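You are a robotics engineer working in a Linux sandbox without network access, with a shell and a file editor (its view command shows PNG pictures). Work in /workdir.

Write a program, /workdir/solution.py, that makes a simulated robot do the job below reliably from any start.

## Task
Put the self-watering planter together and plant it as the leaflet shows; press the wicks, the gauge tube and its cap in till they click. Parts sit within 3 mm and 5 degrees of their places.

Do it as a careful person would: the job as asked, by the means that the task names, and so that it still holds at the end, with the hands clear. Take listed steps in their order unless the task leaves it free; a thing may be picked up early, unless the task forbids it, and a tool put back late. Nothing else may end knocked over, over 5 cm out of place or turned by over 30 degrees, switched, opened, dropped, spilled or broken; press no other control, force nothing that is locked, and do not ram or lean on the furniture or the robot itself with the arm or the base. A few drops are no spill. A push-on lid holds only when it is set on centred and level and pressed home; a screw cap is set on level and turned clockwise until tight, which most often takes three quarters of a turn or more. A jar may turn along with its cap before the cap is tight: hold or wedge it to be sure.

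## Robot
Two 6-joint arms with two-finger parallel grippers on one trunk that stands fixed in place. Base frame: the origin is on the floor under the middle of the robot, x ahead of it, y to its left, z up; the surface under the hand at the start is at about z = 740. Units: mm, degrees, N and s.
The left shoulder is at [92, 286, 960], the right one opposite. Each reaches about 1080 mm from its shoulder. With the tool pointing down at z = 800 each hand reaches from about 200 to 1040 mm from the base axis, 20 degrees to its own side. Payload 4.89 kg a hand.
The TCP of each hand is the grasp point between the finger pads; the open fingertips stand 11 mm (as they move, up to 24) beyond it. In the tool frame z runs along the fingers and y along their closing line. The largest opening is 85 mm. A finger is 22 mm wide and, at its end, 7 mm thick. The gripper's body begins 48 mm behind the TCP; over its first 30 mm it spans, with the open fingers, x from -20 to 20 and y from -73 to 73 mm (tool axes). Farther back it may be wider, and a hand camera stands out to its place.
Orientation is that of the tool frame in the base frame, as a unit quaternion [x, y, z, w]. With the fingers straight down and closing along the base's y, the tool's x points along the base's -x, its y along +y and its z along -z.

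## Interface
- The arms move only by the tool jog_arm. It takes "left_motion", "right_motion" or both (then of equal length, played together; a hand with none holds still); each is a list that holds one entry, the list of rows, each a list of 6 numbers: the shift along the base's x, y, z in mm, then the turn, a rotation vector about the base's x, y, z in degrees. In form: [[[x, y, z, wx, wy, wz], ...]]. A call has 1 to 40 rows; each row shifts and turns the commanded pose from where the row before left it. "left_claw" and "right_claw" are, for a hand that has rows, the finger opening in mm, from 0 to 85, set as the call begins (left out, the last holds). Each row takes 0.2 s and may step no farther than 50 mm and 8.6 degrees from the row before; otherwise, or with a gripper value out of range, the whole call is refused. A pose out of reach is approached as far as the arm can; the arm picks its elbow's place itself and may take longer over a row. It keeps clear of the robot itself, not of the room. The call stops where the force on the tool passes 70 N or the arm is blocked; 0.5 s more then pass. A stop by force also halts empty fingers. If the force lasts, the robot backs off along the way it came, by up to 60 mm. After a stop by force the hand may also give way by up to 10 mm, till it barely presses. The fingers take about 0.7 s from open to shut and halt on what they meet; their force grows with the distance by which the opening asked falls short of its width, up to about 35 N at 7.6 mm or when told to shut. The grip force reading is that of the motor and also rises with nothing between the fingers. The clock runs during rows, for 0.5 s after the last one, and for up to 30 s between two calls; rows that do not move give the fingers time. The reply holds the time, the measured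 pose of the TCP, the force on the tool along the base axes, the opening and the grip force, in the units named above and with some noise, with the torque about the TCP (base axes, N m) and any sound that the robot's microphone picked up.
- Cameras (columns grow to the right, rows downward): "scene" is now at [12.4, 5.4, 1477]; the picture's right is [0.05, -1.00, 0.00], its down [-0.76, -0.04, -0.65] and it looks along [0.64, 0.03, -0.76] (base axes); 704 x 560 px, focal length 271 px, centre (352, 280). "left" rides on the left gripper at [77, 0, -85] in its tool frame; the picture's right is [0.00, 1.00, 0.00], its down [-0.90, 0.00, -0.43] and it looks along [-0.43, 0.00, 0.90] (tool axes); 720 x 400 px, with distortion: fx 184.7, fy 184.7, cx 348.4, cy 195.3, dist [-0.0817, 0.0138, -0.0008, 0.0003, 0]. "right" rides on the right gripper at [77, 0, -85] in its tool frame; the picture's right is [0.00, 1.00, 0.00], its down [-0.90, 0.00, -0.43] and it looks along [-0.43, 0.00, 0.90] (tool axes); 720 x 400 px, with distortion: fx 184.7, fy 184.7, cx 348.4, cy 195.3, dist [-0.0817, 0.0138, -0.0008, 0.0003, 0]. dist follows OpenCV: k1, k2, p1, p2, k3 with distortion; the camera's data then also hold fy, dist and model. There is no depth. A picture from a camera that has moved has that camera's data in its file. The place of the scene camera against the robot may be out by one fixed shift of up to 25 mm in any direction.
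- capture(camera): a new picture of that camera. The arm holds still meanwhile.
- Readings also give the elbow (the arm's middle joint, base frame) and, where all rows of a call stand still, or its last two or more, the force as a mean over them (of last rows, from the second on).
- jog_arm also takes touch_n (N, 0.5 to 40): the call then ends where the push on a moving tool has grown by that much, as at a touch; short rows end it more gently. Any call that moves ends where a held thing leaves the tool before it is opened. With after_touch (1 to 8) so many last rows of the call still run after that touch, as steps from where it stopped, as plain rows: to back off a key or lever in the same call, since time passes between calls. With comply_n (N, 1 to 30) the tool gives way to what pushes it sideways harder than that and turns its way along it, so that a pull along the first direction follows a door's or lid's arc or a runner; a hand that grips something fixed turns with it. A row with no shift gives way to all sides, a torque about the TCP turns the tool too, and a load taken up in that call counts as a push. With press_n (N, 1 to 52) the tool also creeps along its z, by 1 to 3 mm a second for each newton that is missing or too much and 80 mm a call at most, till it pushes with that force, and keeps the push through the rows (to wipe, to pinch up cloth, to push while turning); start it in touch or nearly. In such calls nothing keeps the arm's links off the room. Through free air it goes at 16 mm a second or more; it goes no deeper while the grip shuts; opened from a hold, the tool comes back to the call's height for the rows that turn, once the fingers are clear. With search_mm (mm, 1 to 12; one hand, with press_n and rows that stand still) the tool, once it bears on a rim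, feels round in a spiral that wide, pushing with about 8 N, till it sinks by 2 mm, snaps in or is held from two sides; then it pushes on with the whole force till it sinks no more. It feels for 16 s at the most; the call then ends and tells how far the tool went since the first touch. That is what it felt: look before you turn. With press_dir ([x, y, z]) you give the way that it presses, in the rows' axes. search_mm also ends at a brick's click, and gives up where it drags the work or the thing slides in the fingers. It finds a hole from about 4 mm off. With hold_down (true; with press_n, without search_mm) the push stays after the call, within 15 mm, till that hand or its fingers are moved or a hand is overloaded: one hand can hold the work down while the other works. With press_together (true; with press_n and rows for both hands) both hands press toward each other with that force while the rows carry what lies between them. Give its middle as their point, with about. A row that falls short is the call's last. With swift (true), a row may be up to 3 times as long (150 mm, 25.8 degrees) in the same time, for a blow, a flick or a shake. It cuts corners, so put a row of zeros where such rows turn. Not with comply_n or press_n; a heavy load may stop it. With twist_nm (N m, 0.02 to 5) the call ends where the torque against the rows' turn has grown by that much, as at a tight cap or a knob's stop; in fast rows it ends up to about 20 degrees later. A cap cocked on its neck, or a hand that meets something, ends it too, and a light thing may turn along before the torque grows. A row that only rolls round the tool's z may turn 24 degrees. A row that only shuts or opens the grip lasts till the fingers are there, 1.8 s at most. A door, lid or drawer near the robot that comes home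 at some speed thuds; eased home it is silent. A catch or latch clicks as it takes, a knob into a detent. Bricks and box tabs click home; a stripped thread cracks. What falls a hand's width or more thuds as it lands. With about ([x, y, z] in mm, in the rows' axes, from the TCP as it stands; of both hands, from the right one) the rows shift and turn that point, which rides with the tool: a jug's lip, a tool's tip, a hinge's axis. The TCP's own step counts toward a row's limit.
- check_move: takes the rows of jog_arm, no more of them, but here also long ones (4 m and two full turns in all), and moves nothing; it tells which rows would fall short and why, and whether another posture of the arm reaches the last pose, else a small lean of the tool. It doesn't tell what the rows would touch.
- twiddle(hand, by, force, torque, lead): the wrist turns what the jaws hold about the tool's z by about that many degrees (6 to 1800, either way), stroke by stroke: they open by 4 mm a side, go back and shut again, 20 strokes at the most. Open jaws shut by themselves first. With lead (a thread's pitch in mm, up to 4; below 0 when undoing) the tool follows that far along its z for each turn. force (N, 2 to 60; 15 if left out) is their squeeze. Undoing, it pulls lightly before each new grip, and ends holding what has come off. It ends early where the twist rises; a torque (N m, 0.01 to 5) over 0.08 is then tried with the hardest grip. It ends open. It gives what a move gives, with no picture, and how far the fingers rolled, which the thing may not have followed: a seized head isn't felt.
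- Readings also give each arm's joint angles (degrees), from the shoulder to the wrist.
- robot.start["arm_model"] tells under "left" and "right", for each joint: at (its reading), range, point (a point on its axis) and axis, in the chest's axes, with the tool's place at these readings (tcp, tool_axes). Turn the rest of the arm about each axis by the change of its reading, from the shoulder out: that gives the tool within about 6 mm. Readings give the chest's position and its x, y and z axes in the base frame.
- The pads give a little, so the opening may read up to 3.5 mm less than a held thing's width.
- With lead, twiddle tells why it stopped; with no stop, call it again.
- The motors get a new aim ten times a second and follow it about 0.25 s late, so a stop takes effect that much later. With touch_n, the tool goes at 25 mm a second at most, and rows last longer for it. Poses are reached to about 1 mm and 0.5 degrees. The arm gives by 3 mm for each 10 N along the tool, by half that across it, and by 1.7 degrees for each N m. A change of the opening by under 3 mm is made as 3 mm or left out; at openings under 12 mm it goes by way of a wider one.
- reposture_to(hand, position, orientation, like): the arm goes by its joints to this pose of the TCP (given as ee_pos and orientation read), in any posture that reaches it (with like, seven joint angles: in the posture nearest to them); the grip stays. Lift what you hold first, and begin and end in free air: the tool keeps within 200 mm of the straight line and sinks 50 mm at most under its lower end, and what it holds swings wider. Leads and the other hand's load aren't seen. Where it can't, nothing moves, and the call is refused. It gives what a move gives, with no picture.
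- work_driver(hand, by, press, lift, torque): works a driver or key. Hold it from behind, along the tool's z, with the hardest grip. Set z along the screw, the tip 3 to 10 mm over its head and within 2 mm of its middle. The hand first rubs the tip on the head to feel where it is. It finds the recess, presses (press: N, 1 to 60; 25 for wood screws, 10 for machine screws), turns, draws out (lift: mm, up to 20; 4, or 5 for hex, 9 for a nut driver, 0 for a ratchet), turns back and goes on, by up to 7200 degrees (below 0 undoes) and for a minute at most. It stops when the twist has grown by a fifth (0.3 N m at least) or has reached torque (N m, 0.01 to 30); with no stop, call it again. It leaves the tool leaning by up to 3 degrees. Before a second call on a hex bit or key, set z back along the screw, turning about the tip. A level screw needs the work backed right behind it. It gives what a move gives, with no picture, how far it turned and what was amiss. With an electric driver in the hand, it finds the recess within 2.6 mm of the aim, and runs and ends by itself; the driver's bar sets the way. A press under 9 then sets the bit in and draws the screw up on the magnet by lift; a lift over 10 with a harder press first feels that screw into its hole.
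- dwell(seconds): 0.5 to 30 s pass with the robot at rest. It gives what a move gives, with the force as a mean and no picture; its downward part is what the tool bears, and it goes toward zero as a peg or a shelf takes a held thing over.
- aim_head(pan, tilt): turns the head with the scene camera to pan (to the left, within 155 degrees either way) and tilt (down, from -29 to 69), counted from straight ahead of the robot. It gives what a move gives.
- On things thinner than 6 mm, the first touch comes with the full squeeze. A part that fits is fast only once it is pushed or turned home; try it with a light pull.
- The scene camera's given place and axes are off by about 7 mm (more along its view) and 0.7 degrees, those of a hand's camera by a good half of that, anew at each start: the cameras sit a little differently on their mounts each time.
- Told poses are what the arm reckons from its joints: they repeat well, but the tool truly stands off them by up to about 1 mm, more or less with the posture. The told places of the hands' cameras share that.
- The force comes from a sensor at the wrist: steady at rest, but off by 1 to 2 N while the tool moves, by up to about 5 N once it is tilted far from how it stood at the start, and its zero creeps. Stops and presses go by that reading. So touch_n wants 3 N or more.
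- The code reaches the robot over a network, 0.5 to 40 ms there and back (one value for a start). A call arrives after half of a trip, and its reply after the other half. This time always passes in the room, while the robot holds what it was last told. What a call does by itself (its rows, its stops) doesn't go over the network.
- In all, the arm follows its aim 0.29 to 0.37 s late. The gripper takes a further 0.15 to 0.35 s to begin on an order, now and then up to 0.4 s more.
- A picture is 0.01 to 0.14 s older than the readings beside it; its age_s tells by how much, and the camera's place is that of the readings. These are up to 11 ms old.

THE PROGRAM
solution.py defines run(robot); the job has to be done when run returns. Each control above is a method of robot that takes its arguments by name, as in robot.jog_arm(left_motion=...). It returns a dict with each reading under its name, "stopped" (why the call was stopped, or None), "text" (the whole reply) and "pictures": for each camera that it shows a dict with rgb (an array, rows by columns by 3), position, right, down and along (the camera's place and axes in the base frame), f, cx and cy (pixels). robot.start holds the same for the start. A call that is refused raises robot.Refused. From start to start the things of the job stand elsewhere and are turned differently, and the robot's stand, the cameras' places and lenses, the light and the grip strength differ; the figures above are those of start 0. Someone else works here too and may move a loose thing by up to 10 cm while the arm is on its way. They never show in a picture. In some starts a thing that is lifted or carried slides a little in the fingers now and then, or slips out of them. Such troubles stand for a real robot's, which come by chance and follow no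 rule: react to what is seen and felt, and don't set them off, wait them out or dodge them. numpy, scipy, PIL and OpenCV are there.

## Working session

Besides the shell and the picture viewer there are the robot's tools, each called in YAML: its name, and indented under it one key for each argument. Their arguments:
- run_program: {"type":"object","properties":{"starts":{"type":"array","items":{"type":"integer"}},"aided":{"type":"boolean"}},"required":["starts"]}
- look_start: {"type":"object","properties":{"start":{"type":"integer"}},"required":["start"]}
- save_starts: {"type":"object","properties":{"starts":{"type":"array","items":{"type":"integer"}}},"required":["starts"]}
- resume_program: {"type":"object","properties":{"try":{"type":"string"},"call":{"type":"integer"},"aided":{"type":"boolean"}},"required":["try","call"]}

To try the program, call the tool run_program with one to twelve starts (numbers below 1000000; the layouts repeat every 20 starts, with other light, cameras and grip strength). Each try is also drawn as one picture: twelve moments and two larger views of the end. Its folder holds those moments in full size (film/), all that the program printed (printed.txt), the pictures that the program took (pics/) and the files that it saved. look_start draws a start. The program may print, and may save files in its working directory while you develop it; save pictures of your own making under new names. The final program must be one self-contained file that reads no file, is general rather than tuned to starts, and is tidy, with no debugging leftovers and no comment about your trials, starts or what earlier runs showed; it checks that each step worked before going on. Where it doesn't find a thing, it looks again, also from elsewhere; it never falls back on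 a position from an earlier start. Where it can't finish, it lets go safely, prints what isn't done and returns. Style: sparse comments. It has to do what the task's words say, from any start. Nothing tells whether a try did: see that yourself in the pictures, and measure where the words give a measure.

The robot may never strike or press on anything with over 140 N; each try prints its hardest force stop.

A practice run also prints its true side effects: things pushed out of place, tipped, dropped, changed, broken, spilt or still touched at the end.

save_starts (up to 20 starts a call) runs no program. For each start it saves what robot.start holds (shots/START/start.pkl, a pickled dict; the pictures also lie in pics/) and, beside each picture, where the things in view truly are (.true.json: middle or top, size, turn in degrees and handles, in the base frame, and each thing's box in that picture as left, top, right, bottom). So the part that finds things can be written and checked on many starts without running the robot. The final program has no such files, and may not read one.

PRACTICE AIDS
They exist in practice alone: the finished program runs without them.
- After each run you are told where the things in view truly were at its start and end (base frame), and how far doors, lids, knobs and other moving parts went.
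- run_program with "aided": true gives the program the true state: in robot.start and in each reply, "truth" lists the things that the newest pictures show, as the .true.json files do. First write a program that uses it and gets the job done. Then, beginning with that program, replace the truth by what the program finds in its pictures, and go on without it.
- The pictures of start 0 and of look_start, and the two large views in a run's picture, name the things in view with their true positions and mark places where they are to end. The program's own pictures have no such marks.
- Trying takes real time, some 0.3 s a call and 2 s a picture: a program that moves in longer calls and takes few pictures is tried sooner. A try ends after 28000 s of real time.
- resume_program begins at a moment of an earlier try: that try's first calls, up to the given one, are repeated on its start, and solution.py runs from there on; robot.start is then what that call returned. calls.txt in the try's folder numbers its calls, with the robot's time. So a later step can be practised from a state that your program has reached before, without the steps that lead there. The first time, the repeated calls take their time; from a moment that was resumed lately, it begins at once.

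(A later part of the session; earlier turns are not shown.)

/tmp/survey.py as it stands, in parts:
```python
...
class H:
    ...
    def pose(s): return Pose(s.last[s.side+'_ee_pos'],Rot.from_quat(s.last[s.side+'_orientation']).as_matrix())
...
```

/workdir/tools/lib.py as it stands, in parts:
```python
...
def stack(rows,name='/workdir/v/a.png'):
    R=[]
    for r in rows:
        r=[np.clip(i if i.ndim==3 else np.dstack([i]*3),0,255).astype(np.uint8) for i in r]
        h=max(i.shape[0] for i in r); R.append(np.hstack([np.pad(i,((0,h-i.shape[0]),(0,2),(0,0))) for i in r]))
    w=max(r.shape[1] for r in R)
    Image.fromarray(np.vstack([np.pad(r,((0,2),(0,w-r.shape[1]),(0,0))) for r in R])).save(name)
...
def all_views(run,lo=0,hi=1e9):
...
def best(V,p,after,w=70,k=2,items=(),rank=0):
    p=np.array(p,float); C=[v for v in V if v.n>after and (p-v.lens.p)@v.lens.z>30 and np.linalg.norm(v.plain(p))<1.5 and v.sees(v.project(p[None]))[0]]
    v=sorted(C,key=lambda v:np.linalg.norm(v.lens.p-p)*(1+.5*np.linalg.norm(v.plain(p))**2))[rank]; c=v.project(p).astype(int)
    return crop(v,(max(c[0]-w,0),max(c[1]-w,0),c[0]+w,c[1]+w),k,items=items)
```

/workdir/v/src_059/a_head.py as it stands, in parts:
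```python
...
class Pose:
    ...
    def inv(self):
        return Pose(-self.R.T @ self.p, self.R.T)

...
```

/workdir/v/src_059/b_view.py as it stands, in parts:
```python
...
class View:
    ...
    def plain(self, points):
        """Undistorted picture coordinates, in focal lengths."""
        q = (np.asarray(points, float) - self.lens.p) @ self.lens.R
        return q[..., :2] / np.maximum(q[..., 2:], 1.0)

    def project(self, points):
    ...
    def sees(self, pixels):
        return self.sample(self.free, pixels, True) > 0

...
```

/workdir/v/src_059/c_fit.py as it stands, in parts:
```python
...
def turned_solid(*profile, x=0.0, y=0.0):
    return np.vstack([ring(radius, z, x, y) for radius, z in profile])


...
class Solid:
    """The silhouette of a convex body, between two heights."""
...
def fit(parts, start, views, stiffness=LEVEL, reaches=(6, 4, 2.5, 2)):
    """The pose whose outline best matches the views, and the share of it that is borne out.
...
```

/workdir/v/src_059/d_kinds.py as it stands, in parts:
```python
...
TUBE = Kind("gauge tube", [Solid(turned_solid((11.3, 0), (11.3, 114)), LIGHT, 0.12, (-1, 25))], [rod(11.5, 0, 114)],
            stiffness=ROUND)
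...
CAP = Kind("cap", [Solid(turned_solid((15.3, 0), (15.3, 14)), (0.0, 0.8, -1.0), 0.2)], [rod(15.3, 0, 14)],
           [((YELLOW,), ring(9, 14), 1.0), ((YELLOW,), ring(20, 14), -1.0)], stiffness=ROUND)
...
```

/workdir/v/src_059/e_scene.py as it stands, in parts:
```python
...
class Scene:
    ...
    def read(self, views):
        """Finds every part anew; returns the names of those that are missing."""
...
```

```bash
cd /workdir && cat src/b_view.py src/c_fit.py; cat tools/lib.py tools/dbg.py tools/sub.py
```

```text
# ---------------------------------------------------------------- the gripper

LENS = Pose([77, 0, -85], np.array([[0, 1, 0], [-0.9025, 0, -0.4306], [-0.4306, 0, 0.9025]]).T)


def tip_reach(gap):
    """How far the fingertips stand beyond the TCP."""
    return np.sqrt(57.15 ** 2 - (gap / 2 - 5.4) ** 2) - 32.9


def box(x, y, z):
    return np.array([[a, b, c] for a in x for b in y for c in z], float)


def gripper_parts(gap):
    """Convex pieces of the gripper in the tool frame, the two pads first."""
    g, tip = gap / 2, tip_reach(gap)
    crank = (62.0 - 7 * (1 - gap / 85) ** 2, -63.5 - 23.7 * gap / 85)

    def link(a, b, half, width):
        n = unit([b[1] - a[1], a[0] - b[0]]) * half
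        return np.array([[x, p[0] + s * n[0], p[1] + s * n[1]]
                         for x in (-width, width) for p in (a, b) for s in (-1, 1)])

    half = [box((-11, 11), (g, g + 7), (tip - 38, tip)),
            box((-7.5, 7.5), (g + 6, g + 13), (tip - 42, tip - 12)),
            box((-15, 15), (g + 1, g + 30), (tip - 56, tip - 41)),
            link((g + 7.3, tip - 46), (12.7, -77), 7.5, 19.5),
            link((g + 24, tip - 50), crank, 7, 14)]
    parts = [p * [1, s, 1] for p in half for s in (1, -1)]
    return parts + [box((-12, 12), (-15, 15), (-70, -48)), box((-20, 20), (-24, 24), (-80, -58))]


# ---------------------------------------------------------------- pictures

class View:
    """A hand camera's picture with the place it was taken from."""

    def __init__(self, picture, lens, gap, white=1.0):
        self.raw = picture["rgb"].astype(np.float32)
        self.white = white
        self.lens = lens
        self.focal = np.array([picture["f"], picture.get("fy", picture["f"])])
        self.centre = np.array([picture["cx"], picture["cy"]]) - 0.5
        self.dist = np.array(picture["dist"], float)
        self.size = np.array(self.raw.shape[1::-1])
        self.gap = gap
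        self.free = np.ones(self.raw.shape[:2], np.uint8)
        self.layers = {}
        self.screens = []

    def layer(self, mix):
        """A blend of the colour channels, scaled so that the table reads 1.
        With a fourth entry it blends their logarithms, on which shade has no effect."""
        if mix not in self.layers:
            scaled = self.raw / self.white
            self.layers[mix] = ((np.log(scaled + 0.02) if mix[3:] else scaled) @ np.array(mix[:3])).astype(np.float32)
        return self.layers[mix]

    def plain(self, points):
        """Undistorted picture coordinates, in focal lengths."""
        q = (np.asarray(points, float) - self.lens.p) @ self.lens.R
        return q[..., :2] / np.maximum(q[..., 2:], 1.0)

    def project(self, points):
        n = np.clip(self.plain(points), -4, 4)
        x, y = n[..., 0], n[..., 1]
        k1, k2, p1, p2, k3 = self.dist
        r = x * x + y * y
        g = 1 + r * (k1 + r * (k2 + r * k3))
        d = np.stack([x * g + 2 * p1 * x * y + p2 * (r + 2 * x * x),
                      y * g + p1 * (r + 2 * y * y) + 2 * p2 * x * y], -1)
        return d * self.focal + self.centre

    def rays(self, pixels):
        pixels = np.asarray(pixels, float)
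        n = ((pixels - self.centre) / self.focal).reshape(-1, 1, 2)
        n = cv2.undistortPointsIter(n, np.eye(3), self.dist, None, None, (3, 30, 1e-6))
        n = n.reshape(pixels.shape)
        return np.concatenate([n, np.ones_like(n[..., :1])], -1) @ self.lens.R.T

    def paint(self, mask, cloud, value=1):
        hull = cv2.convexHull(np.clip(self.project(cloud), -2000, 2000).round().astype(np.int32))
        cv2.fillConvexPoly(mask, hull, value)

    def hide(self, *clouds):
        mask = np.zeros_like(self.free)
        for cloud in clouds:
            self.paint(mask, cloud)
        self.free &= 1 - cv2.dilate(mask, np.ones((5, 5), np.uint8))

    def hide_gripper(self, tool):
        self.hide(*map(tool, gripper_parts(self.gap)))
        self.free[323:] = 0

    def sample(self, image, pixels, nearest=False):
        pixels = np.asarray(pixels, np.float32)
        count = pixels.size // 2
        rows = np.resize(pixels, (count // 1000 + 1, min(count + 1, 1000), 2))
        out = cv2.remap(image, rows, None, cv2.INTER_NEAREST if nearest else cv2.INTER_LINEAR)
        return out.reshape((-1,) + image.shape[2:])[:count].reshape(pixels.shape[:-1] + image.shape[2:])

    def sees(self, pixels):
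        return self.sample(self.free, pixels, True) > 0

    def open_to(self, points):
        """Which points are not behind one of the screens."""
        steps = np.r_[3:30:3, 30:140:7][:, None, None]
        rays = points + steps * unit(self.lens.p - points)
        return np.all([np.ones(len(points), bool)] + [t.distance(rays).min(0) > 1 for t in self.screens], 0)

    def edges(self, image, pixels, normals, reach, contrast):
        """Offsets along the normals to where the image falls most steeply, with weights."""
        steps = np.arange(-reach - 1.5, reach + 1.51, 0.5)
        profile = self.sample(image, pixels[:, None] + steps[:, None] * normals[:, None])
        profile = cv2.GaussianBlur(profile, (3, 5), 0, borderType=cv2.BORDER_REPLICATE)
        fall = profile[:, :-4] - profile[:, 4:]
        steps = steps[2:-2]
        best = np.argmax((fall * np.exp(-0.5 * (steps / (reach + 0.5)) ** 2))[:, 1:-1], 1) + 1
        a, b, c = (fall[np.arange(len(best)), best + k] for k in (-1, 0, 1))
        offset = steps[best] + 0.25 * np.clip((a - c) / np.minimum(a - 2 * b + c, -1e-6), -2, 2)
        weight = np.clip(b / contrast, 0, 1) ** 2 * (b >= np.maximum(a, c) - 0.02 * contrast)
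        return offset, weight


def solve_step(jacobian, offset, weight, scale, stiffness=0.0, pull=0.0):
    """A robust least-squares step; stiffness ties it to pull."""
    step = np.zeros(jacobian.shape[1])
    tie = np.diag(np.broadcast_to(stiffness, step.shape) + 1e-6)
    for widen in (4, 2, 1.4, 1, 1):
        w = weight / (1 + ((offset - jacobian @ step) / (scale * widen)) ** 2) ** 2
        step = np.linalg.solve((jacobian.T * w) @ jacobian + tie,
                               (jacobian.T * w) @ offset + tie @ np.broadcast_to(pull, step.shape))
    return step


# ---------------------------------------------------------------- matching outlines

def ring(radius, z=0.0, x=0.0, y=0.0, count=32):
    return np.array([heading(a) * radius + [x, y, z] for a in np.arange(count) * 360 / count])


def oblong(length, width, z=0.0, x=0.0, y=0.0):
    return np.array([[-1, -1, 0], [1, -1, 0], [1, 1, 0], [-1, 1, 0]]) * [length / 2, width / 2, 0] + [x, y, z]


def turned_solid(*profile, x=0.0, y=0.0):
    return np.vstack([ring(radius, z, x, y) for radius, z in profile])


def trace(starts, ends, spacing):
    """Points spread along straight pieces, and their directions."""
    counts = np.maximum(np.linalg.norm(ends - starts, axis=1) / spacing, 1).astype(int)
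    piece = np.repeat(np.arange(len(counts)), counts)
    share = np.concatenate([(np.arange(n) + 0.5) / n for n in counts])
    span = (ends - starts)[piece]
    return starts[piece] + span * share[:, None], unit(span)


class Lines:
    """Edges of a thing; seen along each, the mix is higher on the left."""

    def __init__(self, starts, ends, mix, contrast, spacing=4.0):
        self.points, self.along = trace(np.array(starts, float), np.array(ends, float), spacing)
        self.mix, self.contrast = mix, contrast

    def outline(self, view, pose):
        return self.points, self.along


class Face(Lines):
    """The border of a level face. Where its side wall faces the camera, the wall's foot stands in;
    only=True keeps just those stretches, only=False just the others."""

    def __init__(self, corners, mix, contrast, depth=0.0, only=None, spacing=4.0):
        super().__init__(corners, np.roll(corners, -1, 0), mix, contrast, spacing)
        self.depth, self.only = depth, only

    def outline(self, view, pose):
        eye = pose.inv()(view.lens.p)
        facing = np.sum(np.cross(self.along, UP) * (eye - self.points), 1) > 0
        points = self.points - np.outer(facing * self.depth, UP)
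        keep = slice(None) if self.only is None else facing == self.only
        return points[keep], self.along[keep]


class Solid:
    """The silhouette of a convex body, between two heights."""

    def __init__(self, cloud, mix, contrast, span=(-1e3, 1e3), spacing=2.0):
        self.cloud, self.mix, self.contrast, self.span, self.spacing = cloud, mix, contrast, span, spacing

    def outline(self, view, pose):
        flat_view = view.plain(pose(self.cloud)).astype(np.float32)
        hull = self.cloud[cv2.convexHull(flat_view, clockwise=True, returnPoints=False)[:, 0]]
        points, along = trace(hull, np.roll(hull, -1, 0), self.spacing)
        keep = (points[:, 2] >= self.span[0]) & (points[:, 2] <= self.span[1])
        return points[keep], along[keep]


class Placed:
    """Edges given in another frame, which stands at place."""

    def __init__(self, part, place):
        self.part, self.place, self.mix, self.contrast = part, place, part.mix, part.contrast

    def outline(self, view, pose):
        points, along = self.part.outline(view, pose * self.place)
        return self.place(points), along @ self.place.R.T


def measure(parts, pose, view, reach):
    """Offsets of a thing's edges in a picture, their weights, and how a move changes them."""
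    rows = [np.zeros((0, 8))]
    for part in parts:
        points, along = part.outline(view, pose)
        world = pose(points)
        pixels = view.project(world)
        keep = view.sees(pixels) & (np.linalg.norm(view.plain(world), axis=1) < 2.0) & view.open_to(world)
        if keep.any():
            world, pixels = world[keep], pixels[keep]
            slope = np.stack([view.project(world + 0.1 * axis) - pixels for axis in np.eye(3)], 2) * 10
            tangent = unit(np.einsum("nij,nj->ni", slope, along[keep] @ pose.R.T))
            normal = np.c_[-tangent[:, 1], tangent[:, 0]]
            offset, weight = view.edges(view.layer(part.mix), pixels, normal, reach, part.contrast)
            gain = np.einsum("nij,ni->nj", slope, normal)
            rows.append(np.c_[offset, weight, gain, np.radians(np.cross(world - pose.p, gain))])
    return np.vstack(rows)


LEVEL = (1e-3, 1e-3, 1e6, 1e8, 1e8, 1e-2)
ROUND = (1e-3, 1e-3, 1e6, 1e8, 1e8, 1e8)
FREE = (1e-2,) * 6


def fit(parts, start, views, stiffness=LEVEL, reaches=(6, 4, 2.5, 2)):
    """The pose whose outline best matches the views, and the share of it that is borne out.
    stiffness ties the shifts and turns, in the thing's own axes, to the start."""
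    pose = start
    for reach in reaches:
        rows = np.vstack([measure(parts, pose, view, reach) for view in views])
        if len(rows) < 8:
            return start, 0.0
        jacobian = np.c_[rows[:, 2:5] @ pose.R, rows[:, 5:] @ pose.R]
        back = np.r_[(start.p - pose.p) @ pose.R, turn_between(pose, start) @ pose.R]
        step = solve_step(jacobian, rows[:, 0], rows[:, 1], 0.35 * reach, stiffness, back)
        pose = pose * Pose(step[:3], spin(step[3:]))
    return pose, float(np.mean(rows[:, 1] * (abs(rows[:, 0] - jacobian @ step) < 1.2)))


LIGHT, WARM, GREEN = (0.33, 0.34, 0.33), (1.0, 0.0, -1.0), (-0.4, 1.0, -0.6)
ORANGE = (1.0, -0.3, -0.7, "log")

# Silhouette of one half of the open gripper, as straight pieces in the tool frame.
HALF = np.array([
    [13.23, -69.21, -68.73, 13.04, -72.48, -44.41], [-10.67, -61.16, -42.51, -10.77, -58.71, -61.83],
    [18.27, -29.17, -67.39, 18.19, -38.4, -56.56], [17.71, -30.75, -47.6, 18.13, -21.52, -58.41],
    [-9.86, -42.28, 6.13, -9.52, -42.08, -23.34], [6.73, -42.25, 10.02, -6.32, -42.2, 9.87],
    [8.04, -55.27, -22.54, 7.99, -55.24, -1.89], [11.28, -14.08, -48.98, 11.27, -8.85, -48.98],
    [7.91, -65.32, -33.52, 7.94, -60.95, -31.89], [13.54, -70.59, -36.95, 12.69, -68.44, -34.89],
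    [9.62, -21.03, -53.35, 9.07, -18.18, -51.19], [10.02, -46.58, 8.81, 10.32, -42.95, 8.69],
    [14.62, -53.83, -34.81, 14.29, -52.96, -31.87]]).reshape(-1, 2, 3)
SILHOUETTE = np.vstack([HALF, HALF[:, ::-1] * [1, -1, 1]])


def find_mount(pictures):
    """Where a hand camera sits on its tool, from pictures of the open gripper."""
    blend = np.percentile([p["rgb"] for p in pictures], 70, axis=0)
    view = View(dict(pictures[0], rgb=blend), Pose(), 85)
    view.free[394:] = 0
    outline = [Lines(SILHOUETTE[:, 0], SILHOUETTE[:, 1], LIGHT, 20, 1.0)]
    outline[0].points = LENS.inv()(outline[0].points)
    outline[0].along = outline[0].along @ LENS.R
    tries = []
    for first in (12, 20, 30):
        rough, _ = fit(outline, Pose(), [view], (0.5, 0.5, 0.2, 500, 500, 500), (first, first, 12, 8, 5))
        tries.append(fit(outline, rough, [view], (0.002, 0.002, 0.002, 0.3, 0.3, 0.3), (4, 3, 2, 2)))
    error, quality = max(tries, key=lambda t: t[1])
    return LENS * error.inv(), quality


def table_colour(pictures):
    pixels = np.vstack([p["rgb"][:220:4, ::4].reshape(-1, 3) for p in pictures]).astype(np.float32)
    blueness = np.log((pixels[:, 2] + 1) / (pixels[:, 0] + 1))
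    lit = pixels[:, 2] > 0.7 * np.median(pixels[:, 2])
    return np.median(pixels[lit & (blueness > np.percentile(blueness[lit], 70) - 0.15)], 0)
import glob,pickle,json,sys,time
from PIL import Image
import os
for f in sorted(glob.glob('/workdir/src/*.py')): exec(compile(open(f).read(),f,'exec'))
if os.path.exists('/workdir/v/a.png'): os.remove('/workdir/v/a.png')
np.set_printoptions(suppress=True,linewidth=170,precision=2)
def survey(s):
    d=f'/workdir/runs/{"007" if s<10 else "008"}_start{s}'
    log=pickle.load(open(d+'/log.pkl','rb')); fs=[f for f in sorted(glob.glob(d+'/pics/*.png')) if '/000_' not in f]
    out=[]
    for (k,p,pos,q,j),f in zip(log,fs):
        p['rgb']=np.array(Image.open(f).convert('RGB')); out.append((k,p,Pose(pos,Rot.from_quat(q).as_matrix())))
    return out
def truth(s):
    T={}
    for c in ['scene','left','right']:
        for t in json.load(open(f'/workdir/shots/{s}/pics/000_{c}.true.json'))['things']: T[(t['name'],tuple(t['centre']))]=t
    return list(T.values())
def stack(rows,name='/workdir/v/a.png'):
    R=[]
    for r in rows:
        r=[np.clip(i if i.ndim==3 else np.dstack([i]*3),0,255).astype(np.uint8) for i in r]
        h=max(i.shape[0] for i in r); R.append(np.hstack([np.pad(i,((0,h-i.shape[0]),(0,2),(0,0))) for i in r]))
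    w=max(r.shape[1] for r in R)
    Image.fromarray(np.vstack([np.pad(r,((0,2),(0,w-r.shape[1]),(0,0))) for r in R])).save(name)
def tool_of(p,T,mode=0):
    u,_,vt=np.linalg.svd(np.array([p['right'],p['down'],p['along']]).T); R=u@vt@LENS.R.T
    return Pose(T.p,R) if mode==0 else Pose(p['position']-R@LENS.p,R) if mode==1 else T
def mount(x): return LENS*Pose(x[:3],spin(x[3:]))
def white_of(P):
    a=np.vstack([p['rgb'][:220:4,::4].reshape(-1,3) for p in P]).astype(float); return np.median(a[(a[:,2]>1.25*a[:,0])&(a[:,2]>60)],0)
def obs(part,pose,view,reach):
    points,along=part.outline(view,pose); world=pose(points); px=view.project(world)
    keep=view.sees(px)&(np.linalg.norm(view.plain(world),axis=1)<2.0)
    if keep.sum()<1: return None
    points,along,world,px=points[keep],along[keep],world[keep],px[keep]
    slope=np.stack([view.project(world+0.1*a)-px for a in np.eye(3)],2)*10
    t=unit(np.einsum('nij,nj->ni',slope,along@pose.R.T)); n=np.c_[-t[:,1],t[:,0]]
    o,w=view.edges(view.layer(part.mix),px,n,reach,part.contrast)
    return dict(o=o,w=w,g=np.einsum('nij,ni->nj',slope,n),world=world,pts=points,along=along,n=n,px=px)
def draw(v,items,k=3,pad=25,gamma=.8,size=None):
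    im=cv2.resize((255*(v.raw/255)**gamma).astype(np.uint8),None,fx=k,fy=k,interpolation=cv2.INTER_CUBIC); A=[]
    for parts,pose in items:
        for part in parts:
            px=v.project(pose(part.outline(v,pose)[0])); A.append(px)
            for p in px: cv2.circle(im,tuple((p*k+(k-1)/2).round().astype(int).tolist()),0,(255,0,0),-1)
    A=np.vstack(A); lo=A.min(0)-pad; hi=A.max(0)+pad
    if size: c=(lo+hi)/2; lo=c-np.array(size)/2; hi=c+np.array(size)/2
    lo=(np.maximum(lo,0)*k).astype(int); hi=(np.maximum(hi,1)*k).astype(int)
    return im[lo[1]:hi[1],lo[0]:hi[0]]
def tpose(s,name):
    t=[t for t in truth(s) if name in t['name']]
    return [flat(*q['centre'][:2],q['yaw']) for q in t]
def views(s):
    X=pickle.load(open('/workdir/v/gripX.pkl','rb')); S=survey(s); W={h:table_colour([p for k,p,T in S if k==h]) for h in ('left','right')}; V=[]
    for k,p,T in S:
        v=View(p,T*mount(X[2*s+(k=='right')]),85,W[k]); v.hide_gripper(T); V.append(v)
    return V
def dims(G,items,reach=3,far=400):
    """G: name->parts; items: (pose,views). Prints outward x,y, dx,dy,dz per group."""
    names=list(G); H=np.eye(5*len(G))*.3; b=np.zeros(5*len(G)); cnt=np.zeros(len(G))
    for pose,V in items:
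        for v in V:
            for i,n in enumerate(names):
                for part in G[n]:
                    o=obs(part,pose,v,reach)
                    if o is None: continue
                    gl=o['g']@pose.R; out=np.cross(o['along'],UP); J=np.c_[gl[:,:2]*out[:,:2],gl]
                    w=o['w']*(np.linalg.norm(o['world']-v.lens.p,axis=1)<far)/(1+(o['o']/1.5)**2); s=slice(5*i,5*i+5)
                    H[s,s]+=(J.T*w)@J; b[s]+=(J.T*w)@o['o']; cnt[i]+=w.sum()
    for n,d,c in zip(names,np.linalg.solve(H,b).reshape(-1,5),cnt): print(n,d,round(c))
def profile(part,items,bins,reach=3,far=300):
    A=[]
    for pose,V in items:
        for v in V:
            o=obs(part,pose,v,reach)
            if o is None: continue
            k=(np.linalg.norm(o['world']-v.lens.p,axis=1)<far)&(o['w']>.5)
            A.append(np.c_[o['pts'][:,2],o['o']/np.linalg.norm(o['g'],axis=1),(unit(o['g'])@pose.R)[:,2]][k])
    A=np.vstack(A)
    for lo,hi in zip(bins,bins[1:]):
        m=(A[:,0]>=lo)&(A[:,0]<hi); s=f'z {lo}..{hi}:'
        for a,b in ((-1,-.6),(-.6,-.25),(-.25,.25),(.25,.6),(.6,1)):
            k=m&(A[:,2]>=a)&(A[:,2]<b); s+=f' {np.median(A[k,1]):6.2f}({k.sum():4d})' if k.sum()>3 else ' '*13
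        print(s)
def close(ns,run='004_start9'):
    X=pickle.load(open('/workdir/v/gripX.pkl','rb')); S=survey(9); V=[]
    for n in ns:
        f=glob.glob(f'/workdir/runs/{run}/pics/{n:03d}_*.png')[0]; h='left' if 'left' in f else 'right'
        p=json.load(open(f[:-4]+'.json')); p['rgb']=np.array(Image.open(f).convert('RGB'))
        T=tool_of(p,None,1); T=Pose(T.p-T.R@([-.3,.45,1.7] if h=='left' else [-.2,.8,-.4]),T.R)
        v=View(p,T*mount(X[18+(h=='right')]),85,table_colour([q for k,q,_ in S if k==h])); v.hide_gripper(T); V.append(v)
    return V
def scene(s):
    S=Scene(); S.low,S.high,T=pickle.load(open(f'/workdir/v/scene{s}.pkl','rb'))
    for k,p,R,c in T: S.add(eval(k),Pose(p,R),c)
    return S
def note(*a): pass
class FakeRobot:
    start=pickle.load(open('/workdir/shots/0/start.pkl','rb'))
def job(s):
    J=Job(FakeRobot); S=scene(s); J.scene.things=S.things; J.scene.low,J.scene.high=S.low,S.high
    for h in J.hands: h.pose=h.home
    return J
def rview(run,n):
    d=sorted(glob.glob(f'/workdir/runs/{run}*'))[-1]; A=pickle.load(open(d+'/views.pkl','rb')); i=[v['n'] for v in A].index(n); r=A[i]
    f=sorted(glob.glob(d+'/pics/*.png'),key=lambda f:int(os.path.basename(f).split('_')[0]))[i-len(A)]; p=json.load(open(f[:-4]+'.json')); p['rgb']=np.array(Image.open(f).convert('RGB'))
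    T=Pose(*r['pose']); v=View(p,T*Pose(*r['mount']),max(r['gap']-.4,0),r['white']); v.hide_gripper(T); v.tool=T
    v.held=r['hold'] and T*Pose(*r['hold'][1:]); v.things=[Thing(eval(k),Pose(p,R),c) for k,p,R,c,o in r['things']]
    return v
def crop(v,box=(230,110,470,330),k=2,gamma=.8,items=()):
    im=cv2.resize((255*(v.raw/255)**gamma).astype(np.uint8),None,fx=k,fy=k,interpolation=cv2.INTER_CUBIC)
    for parts,pose in items:
        for part in parts:
            px=v.project(pose(part.outline(v,pose)[0]))
            for p,f in zip(px,v.sees(px)): cv2.circle(im,tuple((p*k+(k-1)/2).round().astype(int).tolist()),0,(0,255,0) if f else (255,0,255),-1)
    return im[box[1]*k:box[3]*k,box[0]*k:box[2]*k]
def load_state(run,name):
    st=pickle.load(open(glob.glob(f'/workdir/runs/{run}*/state_{name}.pkl')[0],'rb')); J=Job(FakeRobot); S=J.scene; S.low,S.high=st['low'],st['high']
    for k,p,R,c,o in st['things']: S.add(eval(k),Pose(p,R),c)
    for t,q in zip(S.things,st['things']): t.on=None if q[4] is None else S.things[q[4]]
    for h,(mp,mR,w,p,R,c) in zip(J.hands,st['hands']): h.mount,h.white,h.pose,h.claw=Pose(mp,mR),w,Pose(p,R),c
    return J
def all_views(run,lo=0,hi=1e9):
    d=sorted(glob.glob(f'/workdir/runs/{run}*'))[-1]; A=pickle.load(open(d+'/views.pkl','rb'))
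    F=[f for f in sorted(glob.glob(d+'/pics/*.png'),key=lambda f:int(os.path.basename(f).split('_')[0])) if 'scene' not in f]; pairs=[]
    for r in A[::-1]:
        while F and np.linalg.norm(json.load(open(F[-1][:-4]+'.json'))['position']-Pose(*r['pose'])(LENS.p))>12: F.pop()
        if F: pairs.append((r,F.pop()))
    for r,f in pairs[::-1]:
        if not r['things'] or not lo<=r['n']<=hi: continue
        p=json.load(open(f[:-4]+'.json')); p['rgb']=np.array(Image.open(f).convert('RGB'))
        T=Pose(*r['pose']); v=View(p,T*Pose(*r['mount']),max(r['gap']-.4,0),r['white']); v.hide_gripper(T); v.tool=T; v.n=r['n']; v.truth=r.get('truth')
        if isinstance(v.truth,dict): v.truth=v.truth['things']
        v.held=r['hold'] and T*Pose(*r['hold'][1:]); v.name=r['hold'] and r['hold'][0]; v.things=[Thing(eval(k),Pose(p,R),c) for k,p,R,c,o in r['things']]
        for t,q in zip(v.things,r['things']): t.on=None if q[4] is None else v.things[q[4]]
        yield v
def rview(run,n): return next(all_views(run,n,n))
JUNK=Kind('junk',[],[rod(45,0,50)])
def best(V,p,after,w=70,k=2,items=(),rank=0):
    p=np.array(p,float); C=[v for v in V if v.n>after and (p-v.lens.p)@v.lens.z>30 and np.linalg.norm(v.plain(p))<1.5 and v.sees(v.project(p[None]))[0]]
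    v=sorted(C,key=lambda v:np.linalg.norm(v.lens.p-p)*(1+.5*np.linalg.norm(v.plain(p))**2))[rank]; c=v.project(p).astype(int)
    return crop(v,(max(c[0]-w,0),max(c[1]-w,0),c[0]+w,c[1]+w),k,items=items)
import pickle,base64
LOG=open('log.txt','w'); CALLS=[0]; VIEWS=[]
def fmt(x):
    if isinstance(x,(float,np.floating)): return f'{x:.2f}'
    if isinstance(x,np.ndarray): return '['+' '.join(f'{v:.1f}' for v in x)+']'
    if isinstance(x,tuple): return ' '.join(map(fmt,x))
    return str(x)
def note(*a): LOG.write(f'{CALLS[0]} '+' '.join(map(fmt,a))+'\n'); LOG.flush()
def trace_call(h,last,reply,o):
    t=reply['text']; extra=[l for l in t.split('\n') if any(w in l.lower() for w in ('sound','heard','click','snap','thud','short','slip','left the'))]
    if reply['stopped'] or extra: note('   !',reply['stopped'],*extra)
    note('~',h.side[0],h.pose.p,'err',h.pose.p-last.p,turn_between(last,h.pose),'F',h.force,'gap',h.gap,h.squeeze,'t',reply['time_s'])
def trace_view(h,p,pose):
    VIEWS.append(dict(n=p.get('n'),side=h.side,pose=(pose.p,pose.R),mount=(h.mount.p,h.mount.R),white=h.white,gap=h.gap,hold=h.load and (str(h.load),h.hold.p,h.hold.R),things=dump_things(JOB[0])))
    VIEWS[-1]['truth']=p.get('truth'); compare(h,p.get('truth'),pose)
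    note('~ view',p.get('n')); pickle.dump(VIEWS,open('views.pkl','wb'))
JOB=[None]
def kind_names():
    names={id(v):k for k,v in globals().items() if isinstance(v,Kind)}; names.update({id(v):f'LABELS["{k}"]' for k,v in LABELS.items()}); names.update({id(v):f'FLAT_LABELS[{k}]' for k,v in enumerate(FLAT_LABELS)}); return names
def dump_things(job):
    T=job.scene.things; n=kind_names()
    return [(n[id(t.kind)],t.pose.p,t.pose.R,t.colour,T.index(t.on) if t.on else None) for t in T]
def checkpoint(job,name):
    note('==',name)
    pickle.dump(dict(name=name,call=CALLS[0],low=job.scene.low,high=job.scene.high,things=dump_things(job),hands=[(h.mount.p,h.mount.R,h.white,h.pose.p,h.pose.R,h.claw) for h in job.hands]),open(f'state_{name.replace(" ","_")}.pkl','wb'))
def resume(job,steps):
    JOB[0]=job; robot=job.hands[0].robot
    class Count:
        start=robot.start; Refused=robot.Refused
        def __getattr__(s,n):
            def f(**k):
                r=getattr(robot,n)(**k); CALLS[0]+=1
                if n=='capture':
                    for p in r['pictures'].values(): p['n']=CALLS[0]; p['truth']=r.get('truth')
                return r
            return f
    for h in job.hands: h.robot=Count()
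    names=[s[0] for s in steps]; first=0
    if STATE:
        st=pickle.loads(base64.b64decode(STATE)); first=names.index(st['name']); CALLS[0]=st['call']; S=job.scene; S.low,S.high=st['low'],st['high']
        for k,p,R,c,o in st['things']: S.add(eval(k),Pose(p,R),c)
        for t,q in zip(S.things,st['things']): t.on=None if q[4] is None else S.things[q[4]]
        for t in S.things: t.fitted=t.on is not None and t.on.kind in (TROUGH,DECK); t.loose=t.on is None or t.kind is CAP and not t.fitted
        for h,(mp,mR,w,p,R,c) in zip(job.hands,st['hands']): h.mount,h.white,h.pose,h.claw=Pose(mp,mR),w,Pose(p,R),c
    return steps[first:names.index(UNTIL)+1 if UNTIL else None]

FLAGGED={}
def compare(h,T,pose):
    if not T: return
    if isinstance(T,dict): T=T['things']
    for t in JOB[0].scene.things:
        key=t.kind.name.split()[-1]
        C=[q for q in T if q['name'].endswith(key) and q['name'].startswith(t.colour)]
        if not C: continue
        P=(pose*h.hold if t is h.load else t.pose)*t.kind.rest
        mid=P([0,0,{'wick':19,'basket':22,'label':22,'float':54,'tube':57,'cap':7,'deck':12.5,'trough':37.5,'seedling':51}.get(key,0)])
        if t.lost or key in('rack','leaflet'): continue
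        q=min(C,key=lambda q:np.linalg.norm(q['centre']-mid)); e=q['centre']-mid
        if t.colour and t.kind is SEEDLING: e=e-UP*(1 if t.colour in('pink','white') else -1)-flat(0,0,q['yaw'],0)({'green':(0,0,0),'pink':(1,-1,0),'purple':(0,1.4,0),'white':(.7,-.7,0)}[t.colour])
        d=np.linalg.norm(e)
        if key in('wick','basket') and d>30 and not(key=='basket' and len(C)==4): continue
        if t is h.load: note('   T held' if d>2 or abs(q['tilt']-P.tilt)>2 else '~ T held',t,e,'tilt',q['tilt'],'yaw',wrap(q['yaw']-P.yaw))
        elif not any(t is k.load for k in JOB[0].hands) and (d>3.5 or abs(q['tilt']-P.tilt)>3) and np.linalg.norm(e-FLAGGED.get(id(t),99))>2.5:
            FLAGGED[id(t)]=e; note('   T off',t,mid,e,'tilt',q['tilt'])

def inject(names):
    """Drops the named things once, part way along their carry."""
    real=Worker.travel; left=list(names)
    def travel(self,hand,goal,claw=None):
        t=hand.load
        for item in list(left):
            if t and str(t)==item[0] and hand.pose.p[2]<990:
                left.remove(item); path=self.planner.way(hand,goal,30); k=max(1,int(len(path)*item[1]))
                hand.jog(path[:k],still=0); hand.load=None; t.pose,t.lost=hand.pose*hand.hold,True
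                with suppress(Trouble): hand.jog(path[k:k+item[2]],hand.gap+22,still=3)
                with suppress(Trouble): hand.jog([],still=5)
                note('INJECT',t,t.pose.p); raise Trouble('injected')
        return real(self,hand,goal,claw)
    Worker.travel=travel

def lose(name,call):
    """For resuming right after a drop."""
    global resume; real=resume
    def resume(job,steps):
        start=job.hands[0].robot.start; steps=real(job,steps); CALLS[0]=call
        for h in job.hands: h.read(start)
        t=min((t for t in job.scene.things if str(t)==name and not t.fitted),key=lambda t:min(apart(t.pose,h.pose) for h in job.hands)); t.lost=True; t.on=None
        job.recover(); return steps
def sub(f,*pairs):
    s=open('/workdir/src/'+f).read()
    for a,b in zip(pairs[::2],pairs[1::2]):
        assert a in s,a
        s=s.replace(a,b)
    open('/workdir/src/'+f,'w').write(s)
def swap(f,start,end,new):
    s=open('/workdir/src/'+f).read(); a=s.index(start); b=s.index(end,a+1) if end else len(s)
    open('/workdir/src/'+f,'w').write(s[:a]+new+s[b:])
```

```bash
cd /workdir && export OMP_NUM_THREADS=1 && cat src/f_arm.py | sed -n 60,175p; grep -v '^[0-9]* ~' runs/060_start142/log.txt | tail -25; ls runs | tail -20
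```

```text
    expected = last.roll - first.roll + last.heading - first.heading
    swept = expected + wrap(yaw_b - yaw_a - expected)
    change = spin([0, 0, -swept * level]) @ lean_b - lean_a
    count = int(max(np.linalg.norm(b.p - a.p) / stride, np.hypot(swept, np.linalg.norm(change)) / 7.5)) + 1
    return [tool_pose(a.p + (b.p - a.p) * t, yaw_a + swept * t, spin([0, 0, swept * t * level]) @ (lean_a + change * t))
            for t in np.arange(1, count + 1) / count]


class Hand:
    def __init__(self, robot, side):
        self.robot, self.side = robot, side
        self.sign = 1 if side == "left" else -1
        self.mount, self.white = LENS, 1.0
        self.load = self.hold = self.manner = None
        self.clicked = False
        self.read(robot.start)
        self.claw = 85.0
        self.home = tool_pose([340, 380 if side == "left" else -330, 1090])

    def read(self, reply):
        key = self.side + "_"
        self.pose = Pose(reply[key + "ee_pos"], Rot.from_quat(reply[key + "orientation"]).as_matrix())
        self.gap, self.squeeze = reply[key + "finger_gap"], reply[key + "gripper_force"]
        self.force = np.array(reply.get(key + "mean force", reply[key + "wrist_force"]), float)
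        self.text = reply.get("text", "")
        self.clicked |= any(word in self.text for word in ("snap", "click"))

    def send(self, rows, **options):
        try:
            reply = self.robot.jog_arm(**{self.side + "_motion": [rows]}, **options)
        except self.robot.Refused as refusal:
            raise Trouble(f"a move was refused: {refusal}") from None
        self.read(reply)
        return reply

    def mean_squeeze(self, count):
        return np.mean([self.send([STILL])[self.side + "_gripper_force"] for _ in range(count)])

    @property
    def gentle(self):
        return self.load is not None and self.manner.gentle

    def holds(self):
        if "left the tool" in self.text:
            return False
        if self.gentle:
            return self.squeeze > 0.35 or self.mean_squeeze(10) > 0.16
        return self.gap > self.claw + 1

    def jog(self, poses, claw=None, still=2, **options):
        """Goes through the poses; tells whether a touch ended the move."""
        path = [self.pose, *poses]
        rows = [[float(v) for v in np.r_[b.p - a.p, turn_between(a, b)]] for a, b in zip(path, path[1:])]
        rows += [STILL] * still
        if claw is not None:
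            self.claw = options[self.side + "_claw"] = float(np.clip(claw, 0, 85))
        size = 8 if self.gentle else 40
        for start in range(0, len(rows), size):
            reply = self.send(rows[start:start + size], **options)
            options.pop(self.side + "_claw", None)
            trace_call(self, path[-1], reply, options)  #DBG
            if self.load and not self.holds():
                thing, self.load = self.load, None
                thing.pose, thing.lost = self.pose * self.hold, True
                raise Trouble(f"the {thing} slipped out of the fingers")
            if reply["stopped"] and "as was asked" in reply["stopped"]:
                return True
            if reply["stopped"] or "out of reach" in reply["text"]:
                raise Trouble(f"the {self.side} hand stopped: {reply['stopped'] or 'out of reach'}")
        return False

    def go(self, goal, stride=20.0, **options):
        return self.jog(glide(self.sign, self.pose, goal, stride), **options)

    def lift(self, by, stride, **options):
        return self.go(self.pose.raised(by), stride, **options)

    def grip(self, claw):
        self.jog([], claw, still=4 + int(abs(claw - self.gap) / 20))

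    def cradle(self, widest):
        """Shuts the fingers a little more each time, till they just bear a soft thing narrower than widest."""
        for claw in np.arange(widest, widest - 8, -0.25):
            self.grip(claw + 3.5)
            self.grip(claw)
            if self.squeeze > 0.25 and self.mean_squeeze(4) > 0.45:
                if self.gap > widest - 0.2:
                    note("  too wide", claw, self.gap)  #DBG
                    break
                self.lift(8, 2)
                borne = self.mean_squeeze(5)
                note("  cradle", claw, self.gap, borne)  #DBG
                if borne > 0.45:
                    return True
                self.lift(-8, 2)
        return False

    def picture(self):
        return self.robot.capture(camera=self.side)["pictures"][self.side]

    def view(self, picture, pose):
        view = View(picture, pose * self.mount, max(self.gap - 0.4, 0), self.white)
        view.hide_gripper(pose)
        trace_view(self, picture, pose)  #DBG
        return view

    def look(self):
        return self.view(self.picture(), self.pose)

    def balls(self, pose, gap=None, cargo=None):
        tool = tool_balls(round(self.claw if gap is None else gap))
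        if cargo is not None:
            tool = np.vstack([tool, np.c_[cargo, np.zeros(len(cargo))]])
        return np.vstack([np.c_[pose(tool[:, :3]), tool[:, 3]], Posture(self.sign, pose).balls])
233 == tube
233 take gauge tube [775.1 455.1 745.0] left score 13.94 yaw [-0.0 -0.0 0.0] 15.00
235   see parts rack q 0.96 by [0.8 -0.4 0.0] 0.04
237   see parts rack q 0.95 by [-0.4 0.2 0.0] -0.02
239   gap 22.80 force [0.4 -0.2 0.8]
241 bring gauge tube score 13.95 [0.2 -0.0 0.0] -0.21
243    ! None heard: thud
244 INJECT gauge tube [758.0 431.3 888.7]
244 TROUBLE injected
280 TROUBLE the gauge tube is not to be found
280 == end
055_start133
055_start134
055_start135
055_start137
056_start128
057_start128
058_start135
059_start141
059_start142
059_start143
059_start144
059_start145
059_start148
059_start151
059_start152
059_start155
059_start156
059_start158
059_start159
060_start142
```

```bash
cd /workdir && export OMP_NUM_THREADS=1 && cat > /tmp/t1.py <<'E'
exec(open('tools/lib.py').read())
V=list(all_views('060_start142'))
print([v.n for v in V])
for v in V[:6]:
    print(v.n,[ (q['name'],q['centre'],q['tilt']) for q in (v.truth or []) if 'tube' in q['name']])
p0=np.array([775.1,455.1,745+57])
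r1=[best(V[:2],p0,0,w=80,k=3,rank=i) for i in range(2)]
T=[q for v in V[2:] for q in (v.truth or []) if 'tube' in q['name']]
print(T[:1])
p1=T[0]['centre'] if T else [758,431,797]
r2=[best(V[2:],p1,0,w=55,k=3,rank=i) for i in range(3)]
r3=[best(V[2:],p1,0,w=55,k=3,rank=i) for i in range(3,6)]
stack([r1,r2,r3])
E
python /tmp/t1.py
```

```text
[235, 237, 246, 248, 250, 252, 254, 256, 258, 260, 262, 264, 266, 268, 270, 272, 274, 276, 278, 280]
235 []
237 []
246 []
248 []
250 []
252 []
[]
```

View /workdir/v/a.png

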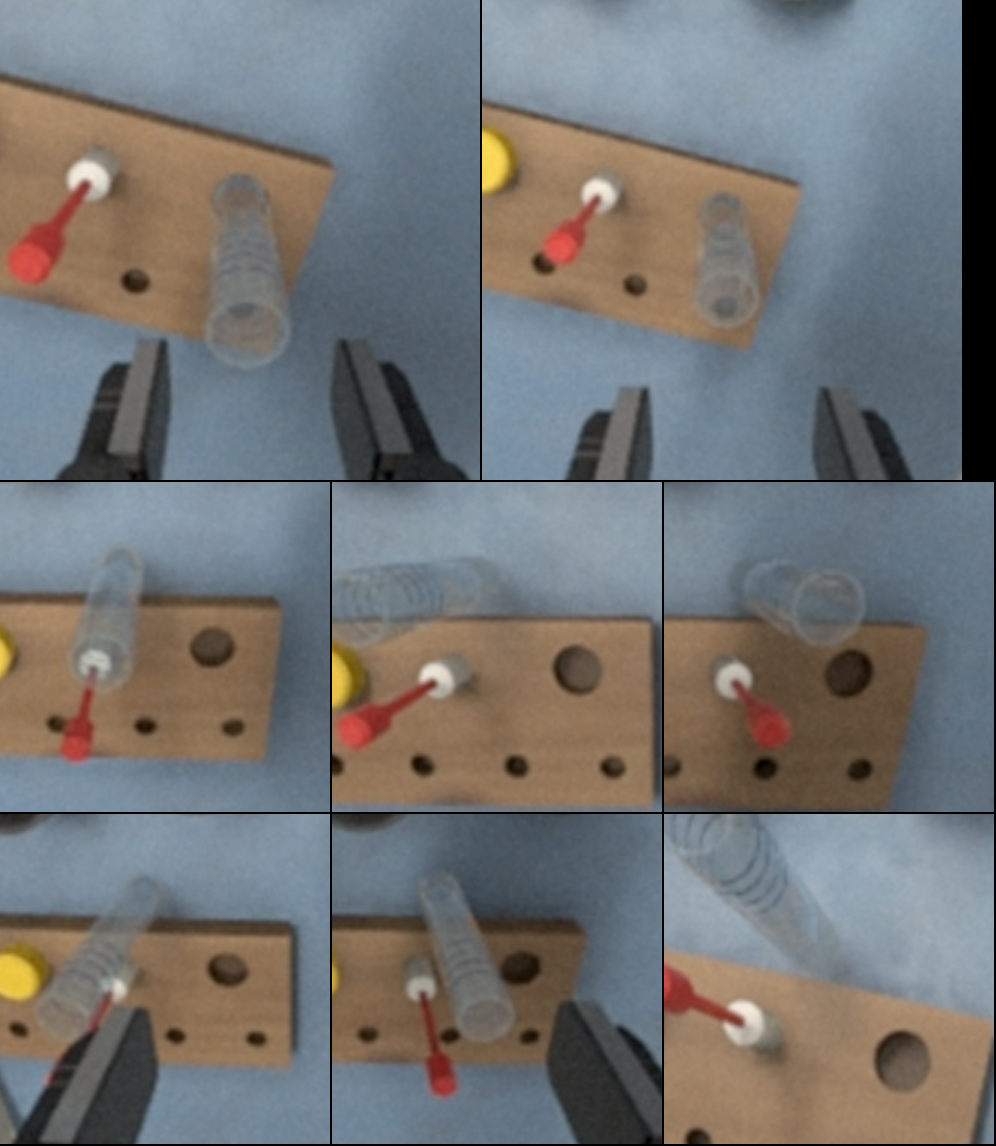

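```bash
cd /workdir && export OMP_NUM_THREADS=1 && for d in runs/*; do if [ -f $d/log.txt ] && ! grep -q INJECT $d/log.txt; then grep -H 'slipped out' $d/log.txt | sed 's#runs/##; s#/log.txt##; s#TROUBLE the##; s#slipped out of the fingers##'; fi; done | tr '\n' ';' ; echo; cat > /tmp/t2.py <<'E'
exec(open('tools/lib.py').read())
V=list(all_views('060_start142'))
def warm(v):
    c=np.log(cv2.GaussianBlur(v.raw,(0,0),0.7)/v.white+.02); return c[...,0]-c[...,2]
def show(v,p,w=70):
    c=v.project(np.array(p,float)).astype(int); W=warm(v)[max(c[1]-w,0):c[1]+w,max(c[0]-w,0):c[0]+w]
    a=cv2.applyColorMap(np.clip((W+.15)/.6*255,0,255).astype(np.uint8),cv2.COLORMAP_TURBO)[...,::-1]
    return cv2.resize(a,None,fx=2,fy=2,interpolation=cv2.INTER_NEAREST)
p=[790,400,790]
stack([[show(v,p) for v in V[2:5]],[show(v,p) for v in V[5:8]]])
E
python /tmp/t2.py
```

```text
017_start12:482  green label ;035_start11:780  white seedling ;035_start17:585  white seedling ;043_start12:511  pink seedling ;043_start18:512  pink seedling ;055_start128:423  basket ;056_start128:423  basket ;059_start142:654  purple label ;059_start151:687  purple label ;059_start158:353  basket ;
```

View /workdir/v/a.png

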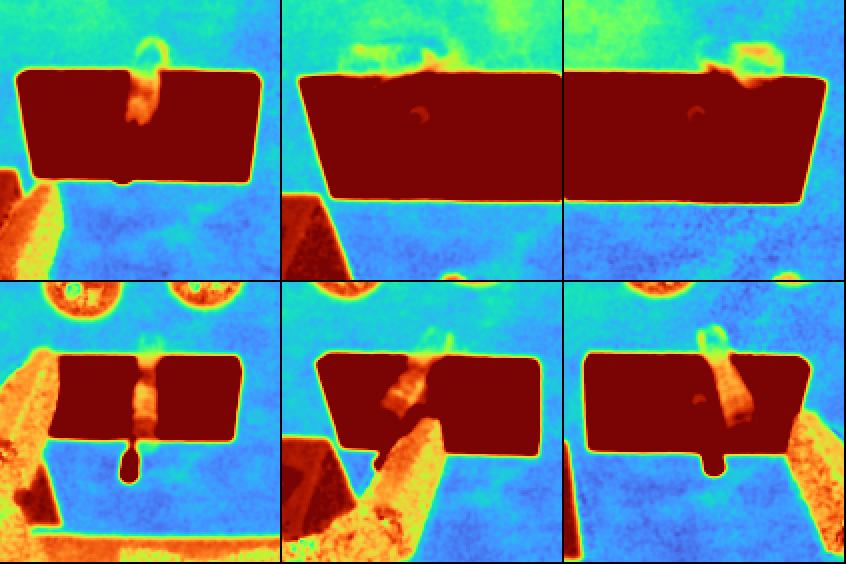

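```bash
cd /workdir && export OMP_NUM_THREADS=1 && cat > /tmp/t3.py <<'E'
exec(open('tools/lib.py').read())
COLD=(-1.0,0.0,1.0,'log')
TE=[Solid(turned_solid((11.3,0),(11.3,114)),COLD,0.25,(14,70))]
R={}
for run in sys.argv[1:]:
    V=list(all_views(run)); first=V[0].things
    slots=[(i,t.on.pose.inv()*t.pose,first.index(t.on)) for i,t in enumerate(first) if t.on is not None and t.kind is not CAP]
    for v in V:
        for i,place,r in slots:
            t=v.things[i]; rack=v.things[r]; pose=rack.pose*place; kind=first[i].kind
            mid=pose([0,0,25]); d=np.linalg.norm(mid-v.lens.p)
            if d>330 or d<170 or (mid-v.lens.p)@v.lens.z<30 or np.linalg.norm(v.plain(mid))>1.0 or not v.sees(v.project(mid[None]))[0]: continue
            if v.held is not None and v.held: continue
            present=t.on is rack
            v.screens=[rack]
            p,q=fit(TE if kind is TUBE else kind.edges,pose,[v],(3,3,1e6,1e8,1e8,1e8),(3,2))
            R.setdefault((kind.name,present),[]).append(q)
for k in sorted(R): print(k,len(R[k]),np.percentile(R[k],[0,5,25,50,75,95,100]))
E
python /tmp/t3.py 059_start141 059_start142 059_start143 059_start144 059_start145 059_start148 059_start151 059_start152 059_start155 059_start156
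```

```text
('float', False) 31 [0.   0.   0.   0.   0.01 0.01 0.02]
('float', True) 93 [0.   0.39 0.53 0.71 0.8  0.91 0.99]
('gauge tube', False) 58 [0.   0.   0.   0.   0.01 0.08 0.16]
('gauge tube', True) 65 [0.01 0.04 0.18 0.51 0.62 0.75 0.81]
('label', False) 101 [0.   0.   0.   0.   0.   0.61 0.72]
('label', True) 185 [0.06 0.43 0.6  0.75 0.87 0.99 1.  ]
('wick', False) 93 [0.   0.   0.07 0.19 0.26 0.36 0.45]
('wick', True) 10 [0.23 0.24 0.29 0.32 0.35 0.49 0.55]
```

```bash
cd /workdir && export OMP_NUM_THREADS=1 && grep -v '^[0-9]* ~' runs/059_start142/log.txt | tail -14; cat > /tmp/t4.py <<'E'
exec(open('tools/lib.py').read())
V=list(all_views('059_start142',640))
for v in V[:6]: print(v.n,[(q['centre'],q['tilt'],q['yaw']) for q in (v.truth or []) if 'purple' in q['name'] and 'label' in q['name']])
E
python /tmp/t4.py
```

```text
639   held pink label q 0.93 [-0.2 0.0 -0.1] [-0.0 -0.4 0.0] gap 4.00
639   see trough q 0.91 by [0.0 -0.3 -0.0] -0.07
641   over [1.1 -0.6 15.8] [-0.1 -0.2 -0.4] [-0.0 0.5 0.3]
642    ! stopped in row 20 (right hand): the force on the tool changed by as much as was asked; the commanded pose now lies on the row's line, as far along as the tool got
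642   lower [0.8 -0.2 -0.8] 0.08 [-0.3 -0.4 4.1]
646 == purple label
646 take purple label [796.4 -181.7 747.0] right score 10.31 yaw [-0.0 0.0 0.0] -110.87
648   see label rack q 0.92 by [0.3 0.1 -0.0] -0.06
650   see label rack q 0.84 by [0.2 0.1 -0.0] 0.04
652   gap 4.00 force [0.1 0.0 0.9]
654    ! stopped in row 4 (right hand): the held thing left the tool; the commanded pose is now the measured one stopped in row 4 (right hand): the held thing left the tool; the commanded pose is now the measured one
654 TROUBLE the purple label slipped out of the fingers
686 TROUBLE the purple label is not to be found
686 == end
646 [([797.0, -182.0, 769.0], 0, -111.0)]
648 [([797.0, -182.0, 769.0], 0, -111.0)]
650 [([797.0, -182.0, 769.0], 0, -111.0)]
658 [([797.0, -183.0, 769.0], 0, -111.0)]
660 [([797.0, -183.0, 769.0], 0, -111.0)]
662 [([797.0, -183.0, 769.0], 0, -111.0)]
```

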